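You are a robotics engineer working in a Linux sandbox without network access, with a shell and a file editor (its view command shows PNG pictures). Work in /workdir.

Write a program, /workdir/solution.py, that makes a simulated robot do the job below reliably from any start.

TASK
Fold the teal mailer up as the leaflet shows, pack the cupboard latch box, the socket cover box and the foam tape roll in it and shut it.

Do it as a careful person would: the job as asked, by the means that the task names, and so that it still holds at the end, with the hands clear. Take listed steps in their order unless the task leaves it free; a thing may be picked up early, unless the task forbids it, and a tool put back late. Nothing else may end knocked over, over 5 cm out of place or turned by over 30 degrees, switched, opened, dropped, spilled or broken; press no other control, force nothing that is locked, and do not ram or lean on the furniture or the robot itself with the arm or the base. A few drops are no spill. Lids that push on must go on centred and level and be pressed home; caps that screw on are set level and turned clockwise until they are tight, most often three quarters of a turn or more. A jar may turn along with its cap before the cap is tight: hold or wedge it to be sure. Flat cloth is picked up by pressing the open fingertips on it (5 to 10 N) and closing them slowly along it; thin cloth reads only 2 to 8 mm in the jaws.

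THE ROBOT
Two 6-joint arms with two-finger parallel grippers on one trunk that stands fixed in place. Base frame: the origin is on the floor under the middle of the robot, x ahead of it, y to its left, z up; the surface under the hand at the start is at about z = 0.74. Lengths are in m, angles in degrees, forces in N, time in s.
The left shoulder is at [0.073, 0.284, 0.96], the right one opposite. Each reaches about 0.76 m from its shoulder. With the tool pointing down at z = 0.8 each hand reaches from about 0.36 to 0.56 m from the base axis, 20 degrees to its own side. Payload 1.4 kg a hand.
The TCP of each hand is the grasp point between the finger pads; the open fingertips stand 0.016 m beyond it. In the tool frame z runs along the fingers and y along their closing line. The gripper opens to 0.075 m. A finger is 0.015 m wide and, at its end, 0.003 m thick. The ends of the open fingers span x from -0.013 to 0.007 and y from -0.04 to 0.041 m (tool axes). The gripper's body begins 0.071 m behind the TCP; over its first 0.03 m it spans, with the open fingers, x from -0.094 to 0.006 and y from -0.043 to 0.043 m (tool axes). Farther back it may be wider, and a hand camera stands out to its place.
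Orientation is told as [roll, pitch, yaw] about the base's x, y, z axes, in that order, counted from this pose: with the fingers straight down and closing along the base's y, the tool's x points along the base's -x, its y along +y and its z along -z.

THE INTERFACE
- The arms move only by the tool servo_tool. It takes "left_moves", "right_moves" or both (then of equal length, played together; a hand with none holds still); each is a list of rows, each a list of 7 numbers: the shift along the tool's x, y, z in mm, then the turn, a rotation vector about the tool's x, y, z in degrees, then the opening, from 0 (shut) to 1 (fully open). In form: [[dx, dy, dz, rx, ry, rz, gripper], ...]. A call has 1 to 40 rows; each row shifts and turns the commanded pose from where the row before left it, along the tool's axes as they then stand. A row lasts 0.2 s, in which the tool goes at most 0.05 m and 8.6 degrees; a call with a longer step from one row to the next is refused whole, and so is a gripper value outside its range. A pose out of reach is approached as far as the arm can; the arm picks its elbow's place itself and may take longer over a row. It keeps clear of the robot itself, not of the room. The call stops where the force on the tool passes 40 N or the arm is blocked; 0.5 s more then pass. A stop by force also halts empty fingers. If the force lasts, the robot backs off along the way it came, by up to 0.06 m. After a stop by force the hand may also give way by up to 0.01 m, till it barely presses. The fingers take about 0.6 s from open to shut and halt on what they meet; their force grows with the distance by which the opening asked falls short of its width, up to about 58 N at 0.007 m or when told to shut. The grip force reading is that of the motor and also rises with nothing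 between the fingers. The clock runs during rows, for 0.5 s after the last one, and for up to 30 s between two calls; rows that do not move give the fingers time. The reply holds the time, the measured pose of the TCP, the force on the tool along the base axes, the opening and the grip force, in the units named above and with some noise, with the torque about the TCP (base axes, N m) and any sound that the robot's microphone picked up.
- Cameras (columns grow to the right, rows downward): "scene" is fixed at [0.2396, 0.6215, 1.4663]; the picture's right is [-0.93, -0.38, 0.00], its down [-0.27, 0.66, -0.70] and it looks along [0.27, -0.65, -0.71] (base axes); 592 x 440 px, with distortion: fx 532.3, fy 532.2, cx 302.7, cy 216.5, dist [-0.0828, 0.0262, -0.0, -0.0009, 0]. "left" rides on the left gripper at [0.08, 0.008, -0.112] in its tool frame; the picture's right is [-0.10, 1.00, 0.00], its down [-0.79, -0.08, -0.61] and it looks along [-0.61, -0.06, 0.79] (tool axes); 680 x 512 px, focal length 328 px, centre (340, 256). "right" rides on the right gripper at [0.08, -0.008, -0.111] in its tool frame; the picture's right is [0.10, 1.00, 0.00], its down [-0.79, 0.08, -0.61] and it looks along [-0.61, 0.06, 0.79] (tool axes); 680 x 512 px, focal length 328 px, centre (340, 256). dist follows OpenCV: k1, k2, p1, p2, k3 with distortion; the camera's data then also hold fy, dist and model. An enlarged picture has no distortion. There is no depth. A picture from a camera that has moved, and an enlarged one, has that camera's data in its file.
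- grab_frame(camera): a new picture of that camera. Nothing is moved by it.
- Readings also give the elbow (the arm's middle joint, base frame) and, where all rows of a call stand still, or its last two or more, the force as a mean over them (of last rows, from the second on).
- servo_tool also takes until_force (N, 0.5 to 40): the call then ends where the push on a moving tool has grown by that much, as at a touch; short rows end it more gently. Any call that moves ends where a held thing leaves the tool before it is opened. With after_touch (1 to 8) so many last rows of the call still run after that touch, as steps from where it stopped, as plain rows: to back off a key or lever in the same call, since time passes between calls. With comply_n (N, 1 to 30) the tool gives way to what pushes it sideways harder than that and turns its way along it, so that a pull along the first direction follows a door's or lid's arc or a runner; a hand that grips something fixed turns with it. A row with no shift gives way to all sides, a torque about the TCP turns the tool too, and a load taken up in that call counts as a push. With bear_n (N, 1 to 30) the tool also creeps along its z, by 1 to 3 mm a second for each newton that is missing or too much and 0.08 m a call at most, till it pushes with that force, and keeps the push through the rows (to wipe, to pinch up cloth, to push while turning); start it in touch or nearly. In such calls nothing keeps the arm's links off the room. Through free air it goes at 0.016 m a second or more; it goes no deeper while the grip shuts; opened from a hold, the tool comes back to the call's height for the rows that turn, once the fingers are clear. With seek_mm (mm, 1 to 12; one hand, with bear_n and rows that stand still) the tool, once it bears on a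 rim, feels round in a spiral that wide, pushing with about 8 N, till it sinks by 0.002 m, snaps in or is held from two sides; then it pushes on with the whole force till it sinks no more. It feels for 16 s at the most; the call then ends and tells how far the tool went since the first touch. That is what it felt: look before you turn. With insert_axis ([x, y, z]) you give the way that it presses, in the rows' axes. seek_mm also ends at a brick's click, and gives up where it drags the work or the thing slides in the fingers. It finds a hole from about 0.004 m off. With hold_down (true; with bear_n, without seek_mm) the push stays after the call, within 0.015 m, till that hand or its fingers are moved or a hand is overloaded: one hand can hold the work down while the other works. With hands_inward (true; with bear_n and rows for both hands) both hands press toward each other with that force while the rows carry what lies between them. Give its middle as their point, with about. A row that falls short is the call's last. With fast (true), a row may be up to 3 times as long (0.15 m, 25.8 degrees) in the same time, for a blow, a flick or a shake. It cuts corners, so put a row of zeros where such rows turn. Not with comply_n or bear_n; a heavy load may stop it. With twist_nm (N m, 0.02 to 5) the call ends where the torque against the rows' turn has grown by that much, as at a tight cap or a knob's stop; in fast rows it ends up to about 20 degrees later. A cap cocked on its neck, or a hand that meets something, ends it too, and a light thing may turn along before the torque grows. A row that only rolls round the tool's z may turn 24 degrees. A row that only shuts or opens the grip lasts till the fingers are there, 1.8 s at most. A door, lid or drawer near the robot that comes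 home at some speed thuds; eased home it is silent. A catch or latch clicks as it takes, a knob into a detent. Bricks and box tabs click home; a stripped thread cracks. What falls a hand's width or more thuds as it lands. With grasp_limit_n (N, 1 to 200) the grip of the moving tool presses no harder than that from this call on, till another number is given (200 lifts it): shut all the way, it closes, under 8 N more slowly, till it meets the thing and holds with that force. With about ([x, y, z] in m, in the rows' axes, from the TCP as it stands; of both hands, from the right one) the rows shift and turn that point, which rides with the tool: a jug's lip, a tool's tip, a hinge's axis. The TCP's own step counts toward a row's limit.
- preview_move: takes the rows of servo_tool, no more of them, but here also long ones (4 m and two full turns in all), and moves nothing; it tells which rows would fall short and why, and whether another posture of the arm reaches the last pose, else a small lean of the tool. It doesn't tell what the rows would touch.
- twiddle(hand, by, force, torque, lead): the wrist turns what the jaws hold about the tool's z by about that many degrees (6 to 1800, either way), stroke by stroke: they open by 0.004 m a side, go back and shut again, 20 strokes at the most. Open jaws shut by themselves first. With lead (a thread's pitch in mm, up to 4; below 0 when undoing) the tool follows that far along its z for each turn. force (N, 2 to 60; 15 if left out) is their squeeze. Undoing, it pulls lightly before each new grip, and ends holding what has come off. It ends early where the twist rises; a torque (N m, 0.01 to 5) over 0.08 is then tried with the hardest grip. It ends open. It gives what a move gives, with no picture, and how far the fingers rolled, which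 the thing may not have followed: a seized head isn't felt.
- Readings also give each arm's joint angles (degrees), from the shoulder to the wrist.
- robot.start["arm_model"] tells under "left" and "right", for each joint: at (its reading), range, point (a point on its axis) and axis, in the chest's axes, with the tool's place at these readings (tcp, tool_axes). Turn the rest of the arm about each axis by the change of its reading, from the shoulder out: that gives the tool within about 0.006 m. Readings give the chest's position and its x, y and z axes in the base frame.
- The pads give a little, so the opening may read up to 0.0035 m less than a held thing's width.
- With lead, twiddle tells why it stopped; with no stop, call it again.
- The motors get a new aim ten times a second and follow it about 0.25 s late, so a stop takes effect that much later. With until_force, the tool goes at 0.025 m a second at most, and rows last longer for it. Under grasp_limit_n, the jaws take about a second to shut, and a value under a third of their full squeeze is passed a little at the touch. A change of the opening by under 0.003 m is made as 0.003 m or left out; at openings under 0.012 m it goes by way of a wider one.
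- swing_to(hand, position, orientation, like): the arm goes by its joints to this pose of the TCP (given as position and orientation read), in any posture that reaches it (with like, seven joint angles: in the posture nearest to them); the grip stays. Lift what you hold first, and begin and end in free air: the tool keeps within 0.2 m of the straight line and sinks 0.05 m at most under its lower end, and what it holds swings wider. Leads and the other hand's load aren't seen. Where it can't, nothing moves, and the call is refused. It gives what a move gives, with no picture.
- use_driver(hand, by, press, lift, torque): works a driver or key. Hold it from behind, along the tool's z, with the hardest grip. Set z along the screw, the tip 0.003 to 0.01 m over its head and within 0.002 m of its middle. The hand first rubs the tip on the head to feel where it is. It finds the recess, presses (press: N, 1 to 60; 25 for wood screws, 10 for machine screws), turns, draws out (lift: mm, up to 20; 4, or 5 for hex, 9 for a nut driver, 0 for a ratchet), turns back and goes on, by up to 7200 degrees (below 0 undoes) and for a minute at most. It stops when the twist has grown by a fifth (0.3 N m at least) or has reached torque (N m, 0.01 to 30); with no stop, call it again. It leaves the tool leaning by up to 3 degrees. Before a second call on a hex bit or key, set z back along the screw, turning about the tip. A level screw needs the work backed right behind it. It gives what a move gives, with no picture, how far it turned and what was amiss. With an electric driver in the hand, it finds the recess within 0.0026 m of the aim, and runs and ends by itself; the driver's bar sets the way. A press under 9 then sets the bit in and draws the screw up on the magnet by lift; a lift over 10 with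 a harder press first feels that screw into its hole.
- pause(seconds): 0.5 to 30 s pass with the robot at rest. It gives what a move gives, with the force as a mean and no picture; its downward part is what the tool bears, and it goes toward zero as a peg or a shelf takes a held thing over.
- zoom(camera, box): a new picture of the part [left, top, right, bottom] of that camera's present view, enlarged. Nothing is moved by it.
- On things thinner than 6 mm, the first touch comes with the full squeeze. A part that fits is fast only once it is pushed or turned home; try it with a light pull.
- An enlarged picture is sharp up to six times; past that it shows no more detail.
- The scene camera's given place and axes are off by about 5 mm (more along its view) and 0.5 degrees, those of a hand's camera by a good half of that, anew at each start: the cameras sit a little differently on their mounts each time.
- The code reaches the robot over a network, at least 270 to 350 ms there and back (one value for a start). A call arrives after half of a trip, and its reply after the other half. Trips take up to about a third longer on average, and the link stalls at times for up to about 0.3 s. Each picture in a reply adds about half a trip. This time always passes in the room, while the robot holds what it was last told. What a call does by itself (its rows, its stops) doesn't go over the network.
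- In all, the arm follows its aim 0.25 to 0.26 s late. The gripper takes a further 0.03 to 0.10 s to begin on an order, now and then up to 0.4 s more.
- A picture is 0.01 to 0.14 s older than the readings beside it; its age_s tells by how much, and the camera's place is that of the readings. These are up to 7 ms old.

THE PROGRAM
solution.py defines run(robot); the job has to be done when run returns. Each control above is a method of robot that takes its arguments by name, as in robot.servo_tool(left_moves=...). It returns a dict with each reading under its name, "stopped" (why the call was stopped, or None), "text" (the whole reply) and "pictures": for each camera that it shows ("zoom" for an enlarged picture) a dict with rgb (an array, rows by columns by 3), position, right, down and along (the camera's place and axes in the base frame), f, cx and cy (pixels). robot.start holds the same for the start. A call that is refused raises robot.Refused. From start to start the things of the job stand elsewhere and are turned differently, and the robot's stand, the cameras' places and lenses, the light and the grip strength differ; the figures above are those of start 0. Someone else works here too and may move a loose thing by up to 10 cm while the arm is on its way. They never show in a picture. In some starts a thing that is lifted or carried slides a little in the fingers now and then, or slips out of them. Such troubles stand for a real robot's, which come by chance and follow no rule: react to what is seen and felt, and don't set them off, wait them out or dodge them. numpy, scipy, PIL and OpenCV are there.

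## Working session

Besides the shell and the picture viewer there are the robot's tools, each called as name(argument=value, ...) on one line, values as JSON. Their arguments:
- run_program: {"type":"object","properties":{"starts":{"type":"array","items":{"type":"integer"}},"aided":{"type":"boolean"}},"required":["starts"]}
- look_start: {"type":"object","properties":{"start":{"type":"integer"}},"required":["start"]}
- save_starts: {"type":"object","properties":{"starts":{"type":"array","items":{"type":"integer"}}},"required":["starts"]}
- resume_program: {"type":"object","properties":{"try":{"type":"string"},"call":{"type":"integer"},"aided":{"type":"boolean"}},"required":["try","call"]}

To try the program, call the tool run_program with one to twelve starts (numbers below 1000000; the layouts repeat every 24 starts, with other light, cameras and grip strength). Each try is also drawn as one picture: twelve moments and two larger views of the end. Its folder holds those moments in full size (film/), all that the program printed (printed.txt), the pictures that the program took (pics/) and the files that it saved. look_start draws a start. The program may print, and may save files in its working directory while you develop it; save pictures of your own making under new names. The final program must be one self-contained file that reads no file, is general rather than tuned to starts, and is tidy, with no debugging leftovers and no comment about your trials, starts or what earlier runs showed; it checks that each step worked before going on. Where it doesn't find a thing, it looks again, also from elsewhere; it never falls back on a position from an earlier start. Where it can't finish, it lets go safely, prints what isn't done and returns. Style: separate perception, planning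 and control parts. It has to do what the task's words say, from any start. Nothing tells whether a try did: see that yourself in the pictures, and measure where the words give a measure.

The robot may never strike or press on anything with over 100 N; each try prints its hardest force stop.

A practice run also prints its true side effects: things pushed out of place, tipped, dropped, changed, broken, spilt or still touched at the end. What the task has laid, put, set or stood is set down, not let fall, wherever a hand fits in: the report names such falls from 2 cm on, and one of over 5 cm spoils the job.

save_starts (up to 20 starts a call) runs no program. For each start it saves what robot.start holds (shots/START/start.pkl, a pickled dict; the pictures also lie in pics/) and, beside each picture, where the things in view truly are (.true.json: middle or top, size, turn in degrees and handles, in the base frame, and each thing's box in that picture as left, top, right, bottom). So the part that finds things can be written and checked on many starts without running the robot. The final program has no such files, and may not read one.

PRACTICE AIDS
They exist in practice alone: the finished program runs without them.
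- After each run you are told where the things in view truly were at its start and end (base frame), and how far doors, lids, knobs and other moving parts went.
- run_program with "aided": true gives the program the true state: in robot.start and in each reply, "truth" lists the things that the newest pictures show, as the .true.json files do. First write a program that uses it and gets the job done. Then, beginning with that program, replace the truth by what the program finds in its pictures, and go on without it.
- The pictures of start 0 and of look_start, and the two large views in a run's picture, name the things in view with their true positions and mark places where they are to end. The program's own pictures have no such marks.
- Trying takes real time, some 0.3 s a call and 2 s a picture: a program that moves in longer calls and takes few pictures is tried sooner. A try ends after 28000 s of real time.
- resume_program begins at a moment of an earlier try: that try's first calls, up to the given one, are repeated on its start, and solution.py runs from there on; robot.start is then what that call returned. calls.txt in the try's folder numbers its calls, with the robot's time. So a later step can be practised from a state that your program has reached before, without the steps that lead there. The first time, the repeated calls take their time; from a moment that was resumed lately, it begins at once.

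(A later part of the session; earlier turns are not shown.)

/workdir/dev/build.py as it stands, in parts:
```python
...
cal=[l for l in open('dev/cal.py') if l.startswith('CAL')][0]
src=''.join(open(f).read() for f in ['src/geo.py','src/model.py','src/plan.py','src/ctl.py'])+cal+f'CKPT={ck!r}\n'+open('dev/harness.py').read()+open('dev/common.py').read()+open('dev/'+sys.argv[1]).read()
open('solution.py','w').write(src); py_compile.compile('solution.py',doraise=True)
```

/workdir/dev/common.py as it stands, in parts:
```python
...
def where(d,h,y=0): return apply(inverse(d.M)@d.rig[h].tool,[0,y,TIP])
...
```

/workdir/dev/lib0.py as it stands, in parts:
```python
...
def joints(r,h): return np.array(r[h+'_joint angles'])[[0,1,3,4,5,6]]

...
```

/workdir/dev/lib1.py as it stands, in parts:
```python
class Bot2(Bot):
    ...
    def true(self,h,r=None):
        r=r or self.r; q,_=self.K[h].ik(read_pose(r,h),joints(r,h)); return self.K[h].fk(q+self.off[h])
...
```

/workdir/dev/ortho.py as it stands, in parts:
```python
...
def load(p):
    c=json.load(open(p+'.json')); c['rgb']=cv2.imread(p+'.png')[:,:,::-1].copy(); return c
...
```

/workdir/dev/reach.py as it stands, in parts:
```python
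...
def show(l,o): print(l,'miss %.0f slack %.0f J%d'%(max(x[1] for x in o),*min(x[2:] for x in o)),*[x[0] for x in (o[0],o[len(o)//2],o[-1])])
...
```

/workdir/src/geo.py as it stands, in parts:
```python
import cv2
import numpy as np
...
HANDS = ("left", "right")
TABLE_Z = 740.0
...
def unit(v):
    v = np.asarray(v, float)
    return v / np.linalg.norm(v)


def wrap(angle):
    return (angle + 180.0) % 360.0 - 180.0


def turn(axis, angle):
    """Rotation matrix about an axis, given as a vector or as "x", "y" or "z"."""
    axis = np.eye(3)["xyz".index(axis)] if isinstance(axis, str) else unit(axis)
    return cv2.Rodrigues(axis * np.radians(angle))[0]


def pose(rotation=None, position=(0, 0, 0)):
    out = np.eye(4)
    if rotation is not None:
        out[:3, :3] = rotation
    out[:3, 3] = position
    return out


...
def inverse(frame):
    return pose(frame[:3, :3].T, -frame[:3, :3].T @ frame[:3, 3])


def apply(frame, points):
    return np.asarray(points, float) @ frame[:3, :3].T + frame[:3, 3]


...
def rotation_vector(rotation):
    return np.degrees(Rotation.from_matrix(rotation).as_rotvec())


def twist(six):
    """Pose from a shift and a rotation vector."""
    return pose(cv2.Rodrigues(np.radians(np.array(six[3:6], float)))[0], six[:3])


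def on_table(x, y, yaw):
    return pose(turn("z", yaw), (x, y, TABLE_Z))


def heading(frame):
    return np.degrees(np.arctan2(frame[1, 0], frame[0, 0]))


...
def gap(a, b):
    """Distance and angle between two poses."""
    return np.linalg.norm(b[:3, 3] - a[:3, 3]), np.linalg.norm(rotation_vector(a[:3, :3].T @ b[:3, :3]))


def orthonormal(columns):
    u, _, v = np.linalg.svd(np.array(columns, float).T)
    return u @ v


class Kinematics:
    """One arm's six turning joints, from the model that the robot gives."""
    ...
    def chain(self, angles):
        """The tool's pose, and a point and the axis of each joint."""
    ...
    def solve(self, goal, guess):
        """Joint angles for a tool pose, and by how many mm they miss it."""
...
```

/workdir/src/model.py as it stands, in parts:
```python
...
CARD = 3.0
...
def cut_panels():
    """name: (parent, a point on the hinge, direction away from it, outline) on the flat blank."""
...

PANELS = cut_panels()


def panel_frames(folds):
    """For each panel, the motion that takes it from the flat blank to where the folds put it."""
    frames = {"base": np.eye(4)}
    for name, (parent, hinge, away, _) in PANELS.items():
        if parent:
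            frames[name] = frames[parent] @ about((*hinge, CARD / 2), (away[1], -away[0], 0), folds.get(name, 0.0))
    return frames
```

View /workdir/dev/a.png

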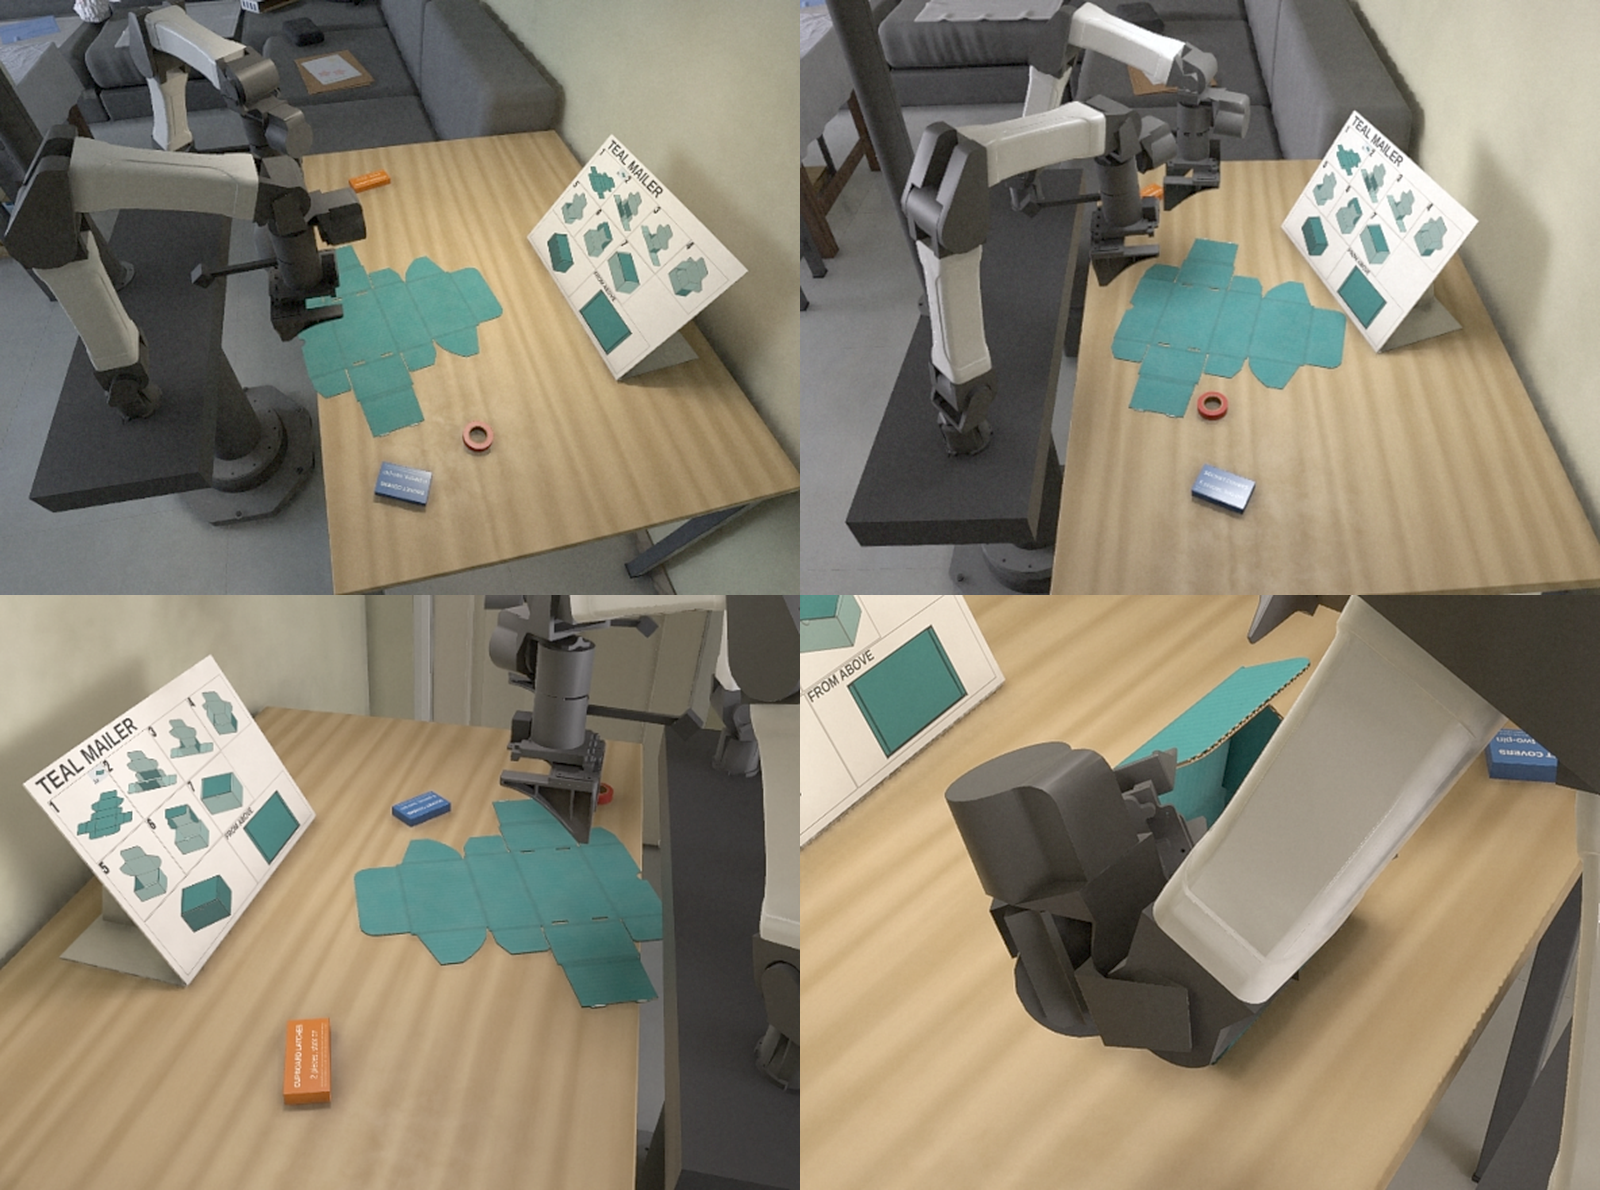

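```bash
cd /workdir; cp -r src src_old; python3 - <<'E'
s=open('src/model.py').read()
s=s[:s.index('PANELS = cut_panels()')]
s+='''PANELS = cut_panels()
PANEL = {name: index for index, name in enumerate(PANELS)}
PARENTS = [PANEL.get(panel[0]) for panel in PANELS.values()]
HINGE_POINTS = np.array([(*panel[1], CARD / 2) for panel in PANELS.values()])
HINGE_AXES = np.array([(panel[2][1], -panel[2][0], 0.0) for panel in PANELS.values()])
BOUNDS = np.array([[(*np.min(panel[3], 0), 0), (*np.max(panel[3], 0), CARD)] for panel in PANELS.values()])


def hinge_tables():
    """Each hinge's generator of motion, and which panels each hinge carries."""
    generators, carried = np.zeros((len(PANELS), 4, 4)), np.eye(len(PANELS), dtype=bool)
    for index, parent in enumerate(PARENTS[1:], 1):
        generators[index, :3, :3] = np.cross(HINGE_AXES[index], np.eye(3)).T
        generators[index, :3, 3] = np.cross(HINGE_POINTS[index], HINGE_AXES[index])
        carried[index] |= carried[parent]
    return generators, carried


def panel_chart():
    """Picture of the flat blank at 1 mm a pixel, holding each panel's index and -1 beside it."""
    chart = np.full((900, 900), -1, np.int16)
    for index, panel in enumerate(PANELS.values()):
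        cv2.fillPoly(chart, [np.int32(np.round(8 * (np.array(panel[3]) + 450)))], index, shift=3)
    return chart


GENERATORS, CARRIED_BY = hinge_tables()
CHART = panel_chart()


def chart_at(chart, x, y):
    return chart[np.clip(y + 450.5, 0, 899).astype(int), np.clip(x + 450.5, 0, 899).astype(int)]


class Mailer:
    """Where the mailer stands ("x", "y", "yaw") and how far each panel is folded up from its parent."""

    KEYS = {key: index for index, key in enumerate(["x", "y", "yaw", *list(PANELS)[1:]])}

    def __init__(self, values):
        self.values = np.pad(np.array(values, float), (0, len(self.KEYS) - len(values)))
        self.place = on_table(*self.values[:3])
        angles = np.radians(np.r_[0, self.values[3:]])[:, None, None]
        self.local = np.eye(4) + np.sin(angles) * GENERATORS + (1 - np.cos(angles)) * (GENERATORS @ GENERATORS)
        for index, parent in enumerate(PARENTS[1:], 1):
            self.local[index] = self.local[parent] @ self.local[index]
        self.frames = self.place @ self.local

    def __getitem__(self, key):
        return self.values[self.KEYS[key]]

    def but(self, changes):
        values = self.values.copy()
        for key, value in changes.items():
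            values[self.KEYS[key]] = value
        return Mailer(values)

    def at(self, place):
        return self.but({"x": place[0, 3], "y": place[1, 3], "yaw": heading(place)})

    def in_panels(self, points):
        """Points of the base frame as seen from each panel, in the coordinates of the flat blank."""
        return (points - self.frames[:, None, :3, 3]) @ self.frames[:, :3, :3]

    def distance(self, points):
        local = self.in_panels(points)
        outside = np.maximum(np.maximum(BOUNDS[:, :1] - local, local - BOUNDS[:, 1:]), 0)
        return np.sqrt((outside ** 2).sum(-1).min())


# ======================================================================= the robot's body

OPEN = 75.0         # full opening of a gripper
TIP = 16.0          # the fingertips stand this far beyond the TCP


def lattice(*ranges):
    return np.stack(np.meshgrid(*(np.linspace(*spread) for spread in ranges), indexing="ij"), -1).reshape(-1, len(ranges))


FINGER = np.array([(x, y, TIP - depth) for depth in (0, 6, 14, 24, 36, 48, 61, 74, 87)
                   for x in np.linspace(6, -7 - depth, 2 + depth // 16) for y in (0, 3 + 0.38 * depth)])
GRIPPER = [lattice((-94, 6, 6), (-45, 45, 6), (-71, -101, 2)), lattice((-76, -12, 4), (-32, 32, 4), (-115, -190, 4))]
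HAND_CAMERA = [lattice((65, 100, 2), (-24, 24, 3), (-100, -140, 3)), lattice((0, 60, 4), (-12, 12, 2), (-118, -130, 2))]
AROUND_LINK = 36 * np.array([unit(corner) for corner in lattice((-1, 1, 3), (-1, 1, 3), (-1, 1, 3)) if np.abs(corner).sum() % 2])


def hand_parts(tool, width):
    """Convex parts of a hand as clouds of points: fingers, gripper, camera."""
    fingers = [(FINGER + (0, width / 2, 0)) * (1, sign, 1) for sign in (1, -1)]
    return [apply(tool, part) for part in fingers + GRIPPER + HAND_CAMERA]


def link_parts(joints):
    """The same for the upper arm, the forearm and the wrist, from points on the joints' axes."""
    return [(np.linspace(joints[a], joints[b], count)[:, None] + AROUND_LINK).reshape(-1, 3)
            for a, b, count in ((1, 2, 4), (2, 3, 6), (3, 4, 3), (4, 5, 2))]


# ======================================================================= the things to pack


class Item:
    """A thing to pack: its size, with the long side along its own x, and where it was last seen."""

    def __init__(self, name, size, hue, round_=False):
        self.name, self.size, self.hue, self.round = name, np.array(size, float), hue, round_
        angles = np.radians(np.arange(0, 360, 15))
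        rim = np.c_[np.cos(angles), np.sin(angles)] if round_ else np.array([(1, 1), (-1, 1), (-1, -1), (1, -1)])
        self.hull = np.vstack([np.c_[rim * self.size[:2] / 2, np.full(len(rim), z)] for z in (0, self.size[2])])
        self.place = None


def packing_list():
    return [Item("cupboard latch box", (105, 48, 18), 22), Item("socket cover box", (85, 52, 17), 218),
            Item("foam tape roll", (52, 52, 16), 2, round_=True)]
'''
open('src/model.py','w').write(s)
E
cat > src/see.py <<'E'


# ======================================================================= perception: pictures

SHRINK = 4  # areas are compared on pictures this much smaller


def tealness(colour):
    """Over 0.15 on the mailer's card, about 0 on grey, below 0 on wood."""
    red, green, blue = np.moveaxis(colour, -1, 0)
    mean = (green + blue) / 2
    return (mean - red - 3 * np.maximum(0, blue - 1.2 * green - 4)) / (mean + red + 25)


def camera_frame(picture):
    return pose(orthonormal([picture["right"], picture["down"], picture["along"]]), 1000 * np.array(picture["position"]))


def nudged(frame, change):
    """A frame shifted, and turned about its own origin, along the base axes."""
    return pose(twist(change)[:3, :3] @ frame[:3, :3], frame[:3, 3] + change[:3])


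class View:
    """A picture with its camera's pose, the doubt about that (mm, degrees) and the robot's parts in the way."""

    def __init__(self, picture, frame, doubt, parts):
        self.frame, self.doubt = frame, np.repeat(doubt, 3).astype(float)
        self.focal, self.centre = picture["f"], np.array([picture["cx"], picture["cy"]]) - 0.5
        rgb = np.ascontiguousarray(picture["rgb"])
        if np.any(picture.get("dist", 0)):
            matrix = np.array([[self.focal, 0, self.centre[0]], [0, self.focal, self.centre[1]], [0, 0, 1]])
            rgb = cv2.undistort(rgb, matrix, np.array(picture["dist"], float))
        self.colour = cv2.GaussianBlur(rgb.astype(np.float32), (0, 0), 0.7)
        self.size = np.array(rgb.shape[1::-1])
        self.small = cv2.resize(self.colour[:self.size[1] // SHRINK * SHRINK, :self.size[0] // SHRINK * SHRINK],
                                tuple(self.size // SHRINK), interpolation=cv2.INTER_AREA)
        self.robot_depth = np.full(self.small.shape[:2], 1e4, np.float32)
        for part in parts:
            pixels, depth = self.project(part)
            if depth.max() > 15:
                mask = cv2.dilate(self.fill([cv2.convexHull(np.float32(pixels[depth > 15]))[:, 0]]), np.ones((3, 3)))
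                self.robot_depth[mask > 0] = np.minimum(self.robot_depth[mask > 0], depth.mean())
        teal = tealness(self.small)
        self.card = np.where(teal > 0, np.clip((teal - 0.08) / 0.07, -0.5, 1), np.clip(teal / 0.08 - 0.5, -1, 0))
        self.card[(self.robot_depth < 1e4) & (self.card < 0)] = 0

    def moved(self, change):
        other = copy.copy(self)
        other.frame = nudged(self.frame, change)
        return other

    def project(self, points):
        local = (points - self.frame[:3, 3]) @ self.frame[:3, :3]
        return local[..., :2] / np.maximum(local[..., 2:], 4) * self.focal + self.centre, local[..., 2]

    def fill(self, outlines):
        """Small mask of outlines given in pixels."""
        mask = np.zeros(self.small.shape[:2], np.uint8)
        for outline in outlines:
            cv2.fillPoly(mask, [np.int32(((outline + 0.5) / SHRINK - 0.5) * 16)], 1, shift=4)
        return mask

    def shows(self, pixels, depth):
        """Whether points lie in the picture and before the robot."""
        inside = (depth > 25) & np.all((pixels > 4) & (pixels < self.size - 5), -1)
        columns, rows = np.moveaxis(np.where(inside[..., None], pixels / SHRINK, 0).astype(int), -1, 0)
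        return inside & (depth < self.robot_depth[rows, columns] - 20)

    def sample(self, pixels):
        return cv2.remap(self.colour, np.float32(pixels), None, cv2.INTER_LINEAR, borderMode=cv2.BORDER_REPLICATE)


def climb(score, start, steps, rounds=3):
    """Pattern search for a maximum; the steps are halved each round."""
    best, value = np.array(start, float), score(np.array(start, float))
    for halvings in range(rounds):
        moves = [sign * move / 2 ** halvings for move in np.diag(steps) for sign in (1, -1)]
        for _ in range(12):
            before = value
            for move in moves:
                tried = score(best + move)
                if tried > value:
                    best, value = best + move, tried
            if value == before:
                break
    return best, value


# ======================================================================= perception: the mailer


class Outline:
    """Points along the panels' borders on the flat blank."""

    SPACING = 5.0

    def __init__(self):
        rows = []
        for index, panel in enumerate(PANELS.values()):
            corners = np.array(panel[3], float)
            sense = np.sign(cv2.contourArea(np.float32(corners), oriented=True))
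            for a, b in zip(corners, np.roll(corners, -1, 0)):
                count = max(1, round(np.linalg.norm(b - a) / self.SPACING))
                out = sense * unit([b[1] - a[1], a[0] - b[0]])
                rows += [(index, *(a + (b - a) * (k + 0.5) / count), *out) for k in range(count)]
        rows = np.array(rows)
        self.panel, self.points, self.out = rows[:, 0].astype(int), rows[:, 1:3], np.pad(rows[:, 3:], ((0, 0), (0, 1)))
        beyond = chart_at(CHART, *(self.points + 1.6 * rows[:, 3:]).T)
        child, parent = np.maximum(beyond, self.panel), np.minimum(beyond, self.panel)
        self.hinge = np.where([PARENTS[c] == p for c, p in zip(child, parent)], child, 0)
        self.starts = np.flatnonzero(np.diff(self.panel)) + 1

    def placed(self, mailer, heights):
        frames = mailer.frames[self.panel]
        return np.einsum("nij,nj->ni", frames[:, :3, :3], np.c_[self.points, heights]) + frames[:, :3, 3]


OUTLINE = Outline()


def silhouette(mailer, view):
    pixels, _ = view.project(OUTLINE.placed(mailer, np.full(len(OUTLINE.panel), CARD / 2)))
    return view.fill(np.split(pixels, OUTLINE.starts))


def area_score(mailer, view):
    """Teal minus other pixels under the mailer's silhouette."""
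    return float((silhouette(mailer, view) * view.card).sum()) * SHRINK ** 2


def hidden_by(mailer, eye, points):
    """Whether a panel stands between the eye and each point."""
    start, ends = mailer.in_panels(eye[None]), mailer.in_panels(points)
    rays = ends - start
    share = (CARD / 2 - start[..., 2]) / (rays[..., 2] + 1e-9)
    hits = start + share[..., None] * rays
    before = (share > 0) & (np.abs(ends[..., 2] - CARD / 2) > CARD / 2 + 0.3) & (share < 1)
    return (before & (chart_at(CHART, hits[..., 0], hits[..., 1]) == np.arange(len(PANELS))[:, None])).any(0)


class Edges:
    """The borders of a mailer that a view should show, and the nearest teal edges within reach pixels of them."""

    def __init__(self, mailer, view, reach):
        eye = view.frame[:3, 3]
        heights = mailer.in_panels(eye[None])[OUTLINE.panel, 0, 2] - CARD / 2
        points = OUTLINE.placed(mailer, np.where(heights > 0, CARD, 0))
        pixels, depth = view.project(points)
        sharp = (OUTLINE.hinge == 0) | (np.abs(mailer.values[OUTLINE.hinge + 2]) > 35)
        index = np.flatnonzero(sharp & view.shows(pixels, depth) & (np.abs(heights) > 0.16 * np.linalg.norm(points - eye, axis=1)))
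        index = index[~hidden_by(mailer, eye, points[index])]
        self.panel, self.crease = OUTLINE.panel[index], OUTLINE.hinge[index] > 0
        self.points, self.pixels, self.depth = points[index], pixels[index], depth[index]
        frames = mailer.frames[self.panel, :3, :3]
        out = np.einsum("nij,nj->ni", frames, OUTLINE.out[index])
        along = view.project(self.points + np.cross(out, frames[:, :, 2]))[0] - self.pixels
        self.lengths = np.linalg.norm(along, axis=1) + 1e-9
        self.normals = along[:, ::-1] * (1, -1) / self.lengths[:, None]
        self.normals *= np.sign(((view.project(self.points + out)[0] - self.pixels) * self.normals).sum(1))[:, None]
        self.offsets, self.strength = self.search(view, reach) if len(index) else (np.zeros(0), np.zeros(0))

    def search(self, view, reach):
        steps = np.arange(-reach - 3.0, reach + 4)
        profile = view.sample(self.pixels[:, None] + self.normals[:, None] * steps[:, None])
        slope = np.linalg.norm(profile[:, 2:] - profile[:, :-2], axis=2)
        before, here, after, inner = slope[:, 1:-3], slope[:, 2:-2], slope[:, 3:-1], profile[:, :-6]
        strength = np.minimum(here / (0.22 * np.linalg.norm(inner, axis=2) + 6), 1)
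        strength *= (here >= before) & (here >= after) & (tealness(inner) > 0.1)
        rows, best = np.arange(len(profile)), (strength * (1 - 0.5 * np.abs(steps[3:-3]) / reach)).argmax(1)
        before, here, after = before[rows, best], here[rows, best], after[rows, best]
        fraction = np.clip(0.5 * (before - after) / np.minimum(before - 2 * here + after, -1e-3), -0.5, 0.5)
        return steps[3 + best] + fraction, strength[rows, best]

    def score(self):
        """Pixels of border that lie on an edge, less those that do not."""
        return float((np.minimum(self.lengths, 2.5) * (self.strength - np.where(self.crease, 0.25, 0.5))).sum()) * Outline.SPACING

    def gradients(self, mailer, view):
        """How far each border point moves along its normal with the mailer's values and the camera's pose."""
        slant = -((self.pixels - view.centre) * self.normals).sum(1) / view.focal
        pull = (np.c_[self.normals, slant] * (view.focal / self.depth)[:, None]) @ view.frame[:3, :3].T
        axes = np.einsum("nij,nj->ni", mailer.frames[:, :3, :3], HINGE_AXES)
        axes[0] = (0, 0, 1)
        hinges = np.einsum("nij,nj->ni", mailer.frames[:, :3, :3], HINGE_POINTS) + mailer.frames[:, :3, 3]
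        turning = (np.cross(self.points, pull) @ axes.T - pull @ np.cross(axes, hinges).T) * CARRIED_BY[self.panel]
        return (np.c_[pull[:, :2], np.radians(turning)],
                -np.c_[pull, np.radians(np.cross(self.points - view.frame[:3, 3], pull))])


class Fit:
    """The mailer and the cameras, drawn from a guess onto the edges that the views show."""

    def __init__(self, views, guess, doubt, start=None, reaches=(16, 10, 6, 4, 3, 3)):
        size = len(guess.values)
        prior = np.r_[guess.values, np.zeros(6 * len(views))]
        stiffness = np.concatenate([doubt, *(view.doubt for view in views)]) ** -2.0
        state = np.r_[(start or guess).values, prior[size:]]
        for reach in reaches:
            self.mailer = Mailer(state[:size])
            self.views = [view.moved(change) for view, change in zip(views, state[size:].reshape(-1, 6))]
            self.edges = [Edges(self.mailer, view, reach) for view in self.views]
            blocks, offsets, weights = [], [], []
            for number, (view, edges) in enumerate(zip(self.views, self.edges)):
                block = np.zeros((len(edges.points), len(state)))
                block[:, :size], block[:, size + 6 * number:size + 6 * number + 6] = edges.gradients(self.mailer, view)
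                noise = 0.7 + np.where(edges.crease, 1.5, 0.4) * view.focal / edges.depth + 0.1 * reach
                blocks.append(block)
                offsets.append(edges.offsets)
                weights.append((edges.strength > 0.4) * edges.strength / noise ** 2 / 3)
            jacobian, offsets, weights = np.vstack(blocks), np.concatenate(offsets), np.concatenate(weights)
            step = np.zeros(len(state))
            for scale in (1.0, 0.4, 0.3):
                robust = weights / (1 + ((offsets - jacobian @ step) / (scale * reach)) ** 2) ** 2
                information = jacobian.T @ (jacobian * robust[:, None]) + np.diag(stiffness)
                step = np.linalg.solve(information, jacobian.T @ (robust * offsets) + stiffness * (prior - state))
            state = state + step
        self.mailer, self.covariance = Mailer(state[:size]), np.linalg.inv(information)
        self.doubt = np.sqrt(np.diag(self.covariance)[:size])
        self.surprise = float((stiffness * (state - prior) ** 2).sum())

    def hits(self, key=None):
        """How many points of the cut borders (of one panel) lie on edges, and how many should."""
        found = np.concatenate([(edges.strength > 0.5)[~edges.crease & (edges.panel == PANEL[key] if key else True)]
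                                for edges in self.edges])
        return int(found.sum()), len(found)


def agreement(mailer, views):
    return sum(area_score(mailer, view) / 6 + Edges(mailer, view, 3).score() for view in views)


def table_picture(views, measure, height=0.0, cell=4.0):
    """Plan of a measure of colour at a height over the table (rows: x from 0, columns: y from -700), per view."""
    x, y = np.meshgrid(np.arange(0, 900, cell), np.arange(-700, 700, cell), indexing="ij")
    points = np.dstack([x, y, np.full_like(x, TABLE_Z + height)])
    plans = []
    for view in views:
        pixels, depth = view.project(points)
        plans.append(np.where(view.shows(pixels, depth), measure(view.sample(pixels)), np.nan))
    return np.array(plans)


def best_match(plan, outlines, yaws, cell=4.0):
    """(score, x, y, yaw) of the place at which a flat shape covers most of a plan."""
    half = int(max(np.abs(outline).max() for outline in outlines) * 1.2 / cell) + 2
    padded, best = np.pad(np.float32(plan), half), []
    for yaw in yaws:
        stencil = np.zeros((2 * half + 1,) * 2, np.float32)
        for outline in outlines:
            cv2.fillPoly(stencil, [np.int32(16 * ((outline @ turn("z", yaw)[:2, :2].T)[:, ::-1] / cell + half))], 1, shift=4)
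        _, score, _, (column, row) = cv2.minMaxLoc(cv2.matchTemplate(padded, stencil, cv2.TM_CCORR))
        best.append((score / stencil.sum(), row * cell, column * cell - 700, yaw))
    return max(best)


def find_blank(views):
    """The flat blank, wherever it lies in these views, or None."""
    plans = table_picture(views, lambda colour: np.clip((tealness(colour) - 0.03) / 0.12, -1, 1))
    plan = np.nansum(plans, 0) / np.maximum(1, np.isfinite(plans).sum(0))
    score, *place = best_match(plan, [np.array(panel[3]) for panel in PANELS.values()], range(-180, 180, 5))
    return Mailer(place) if score > 0.35 else None


FLAT_DOUBT = np.r_[10, 10, 5, np.full(len(PANELS) - 1, 0.01)]


def locate_camera(view, blank):
    """Pose of a poorly known camera from its view of the flat blank, with its covariance; None if unsure."""
    across = view.frame[:3, :2]
    turns = max((np.r_[0, 0, 0, across @ pair] for pair in lattice((-15, 15, 11), (-15, 15, 11))),
                key=lambda change: area_score(blank, view.moved(change)))
    view = view.moved(climb(lambda change: area_score(blank, view.moved(change)), turns, (8, 8, 8, 2, 2, 2), 2)[0])
    view.doubt = np.repeat((30.0, 6.0), 3)
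    fit = Fit([view], blank, FLAT_DOUBT / 1000, reaches=(20, 14, 10, 6, 4, 3, 3))
    found, expected = fit.hits()
    return (fit.views[0].frame, fit.covariance[-6:, -6:]) if found > max(40, 0.6 * expected) else None


def calibrate(shots, blank):
    """The blank's true place, and each camera's joint offsets and mount error.

    A shot is (camera, its pose for given offsets, its pose and covariance as located against the blank's guess).
    """
    cameras = sorted({shot[0] for shot in shots})
    floor = np.diag(np.repeat((0.8, 0.2), 3) ** 2)
    weights = [np.linalg.cholesky(np.linalg.inv(shot[3] + floor)).T for shot in shots]
    doubt = np.concatenate([(30, 30, 3)] + [np.repeat((3, 3, 6, 0.6) if name == "scene" else (3, 3, 3, 0.35), 3) for name in cameras])

    def unpack(values):
        errors = {name: (part[:6], twist(part[6:])) for name, part in zip(cameras, values[3:].reshape(-1, 12))}
        return on_table(*(blank.values[:3] + values[:3])), errors

    def misfits(values):
        place, errors = unpack(values)
        rows = []
        for (name, pose_for, located, _), weight in zip(shots, weights):
            seen, read = place @ inverse(blank.place) @ located, pose_for(errors[name][0]) @ errors[name][1]
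            rows.append(weight @ np.r_[seen[:3, 3] - read[:3, 3], rotation_vector(seen[:3, :3] @ read[:3, :3].T)])
        return np.array(rows)

    def residuals(values):
        rows = misfits(values)
        return np.r_[(rows / (1 + (rows ** 2).mean(1, keepdims=True) / 4) ** 0.25).ravel(), values / doubt]

    values = least_squares(residuals, np.zeros(len(doubt)), x_scale=doubt, max_nfev=25).x
    return (*unpack(values), np.sqrt((misfits(values) ** 2).mean(1)))
E
sed -i 's/^import cv2$/import copy\n\nimport cv2/' src/geo.py; head -8 src/geo.py
cat > dev/t.py <<'E'
import pickle,json,time,sys
exec(''.join(open(f'src/{n}.py').read() for n in ('geo','model','see')))
np.set_printoptions(linewidth=200,suppress=True,precision=1)
def parts(S):
    out=[]
    for h in HANDS:
        K=Kinematics(S,h); T,p,_=K.chain(np.array(S[h+'_joint angles'])[K.USED]); out+=hand_parts(T,75)+link_parts(p)
    return out
tiles=[]
for s in range(24):
    S=pickle.load(open(f'shots/{s}/start.pkl','rb')); T={t['name']:t for t in json.load(open(f'shots/{s}/pics/000_scene.true.json'))['things']}
    t0=time.time(); V={c:View(p,camera_frame(p),(5,.5),parts(S)) for c,p in S['pictures'].items()}
    b=find_blank([V['scene']]); t1=time.time(); m=T.get('teal mailer')
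    if b is None: print(s,None); continue
    f=Fit([V['scene']],b,FLAT_DOUBT); t2=time.time()
    tr=np.array([m['centre'][0]*1000,m['centre'][1]*1000,m['yaw']+90]) if m else np.zeros(3); d=f.mailer.values[:3]-tr; d[2]=wrap(d[2])
    L=[locate_camera(V[h],f.mailer) for h in HANDS]
    print(s,d,f.hits(),f'{t1-t0:.2f} {t2-t1:.2f} {time.time()-t2:.2f}',[None if l is None else np.array(gap(l[0],V[h].frame)) for l,h in zip(L,HANDS)])
    if s in (3,13,16):
        for c in ('scene','left'):
            v=f.views[0] if c=='scene' else V[c]
            if c=='left' and L[0]: v.frame=L[0][0]
            im=np.uint8(255*(v.colour/255)**.7).copy(); e=Edges(f.mailer,v,3)
            for cn in cv2.findContours(np.uint8(v.robot_depth<1e4),cv2.RETR_LIST,cv2.CHAIN_APPROX_NONE)[0]: cv2.polylines(im,[cn*4+2],True,(255,0,255))
            for p,k in zip(e.pixels,e.strength): cv2.circle(im,tuple(np.int32(p+.5)),1,(255,255,0) if k>.5 else (255,0,0),-1)
            tiles.append(cv2.resize(im,(600,450)))
cv2.imwrite('dev/a.png',np.vstack([np.hstack(tiles[k::2]) for k in (0,1)])[...,::-1])
E
python3 dev/t.py
```

```text
import copy

import cv2
import numpy as np
from scipy.optimize import least_squares
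from scipy.spatial.transform import Rotation

# ======================================================================= geometry
0 [-3.6 10.1  0.8] (349, 370) 0.63 0.03 0.30 [array([17.8,  3.8]), array([8.1, 3.2])]
1 [  8.5 -11.5   0.1] (286, 366) 0.64 0.02 0.32 [array([23. ,  1.9]), array([17.8,  3.2])]
2 [-2.7  6.7 -0.7] (385, 417) 0.59 0.03 0.30 [array([13.6,  3. ]), array([11.1,  2.5])]
3 [-0.6  2.8 -0.4] (328, 411) 0.53 0.02 0.21 [array([9. , 2.7]), array([4.6, 1.3])]
4 [-0.7  5.3 -0.4] (336, 429) 0.45 0.02 0.20 [array([8.7, 1.6]), array([8.3, 3.2])]
5 [ 1.4 -1.2  0. ] (391, 466) 0.45 0.02 0.20 [array([6.9, 1.5]), array([6.2, 3.5])]
6 [-1.6 -0.2  0.2] (297, 364) 0.44 0.02 0.18 [array([7.3, 4.6]), array([23.6,  7.2])]
7 [-10.    5.9  -0.3] (243, 290) 0.44 0.01 0.21 [array([15.7,  5. ]), array([16.3,  4.7])]
8 [-6.1 10.9 -0.5] (312, 378) 0.43 0.02 0.21 [array([12.7,  2.3]), array([15.6,  2.3])]
9 [-6.8 13.8  0. ] (371, 443) 0.43 0.02 0.19 [array([20.2,  3. ]), array([14.5,  3.7])]
10 [-2.5  1.7  0.1] (348, 407) 0.44 0.02 0.22 [array([5.4, 2.7]), array([4.9, 3.6])]
11 [-3.8 -9.5  0.2] (313, 397) 0.44 0.02 0.23 [array([5. , 7.9]), array([12.3,  3.8])]
12 [3.8 0.9 0.3] (318, 365) 0.45 0.02 0.18 [array([7.2, 1.3]), array([4.3, 2.4])]
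13 [-18.3   3.8  -0.8] (342, 418) 0.34 0.01 0.13 [array([17. ,  4.2]), array([21.9,  4.1])]
14 [-13.5  -3.6  -0.5] (207, 248) 0.28 0.01 0.13 [array([28.8,  3.9]), array([6. , 5.6])]
15 [-12.5  -0.8  -0.3] (360, 376) 0.29 0.01 0.12 [array([11.9,  3.2]), array([11.6,  2.9])]
16 [-4.8 -6.5 -0.4] (371, 438) 0.29 0.01 0.13 [array([5.4, 4.7]), array([17.5,  4.2])]
17 [-7.8  1.3  0.2] (314, 335) 0.29 0.01 0.12 [array([2.1, 3.6]), array([8.7, 1.4])]
18 [-3.9  1.6 -0.3] (301, 390) 0.29 0.01 0.12 [array([2.2, 2.9]), array([12.4,  1.6])]
19 [ 3.9 -6.7 -0.2] (408, 466) 0.31 0.01 0.13 [array([12.6,  2.8]), array([18.6,  6.5])]
20 [-2.  -3.2 -0.5] (324, 381) 0.29 0.01 0.13 [array([10.9,  2.1]), array([11.2,  3.3])]
21 [ -7.7 -12.6   0. ] (341, 413) 0.29 0.01 0.13 [array([15.4,  4.1]), array([23.3,  6.7])]
22 [0.1 1.9 0.2] (338, 383) 0.29 0.01 0.13 [array([4.8, 2.2]), array([3.1, 2.3])]
23 [-4.2  9.6 -0.5] (219, 263) 0.32 0.01 0.16 [array([10. ,  1.9]), array([16.5,  2.2])]
```

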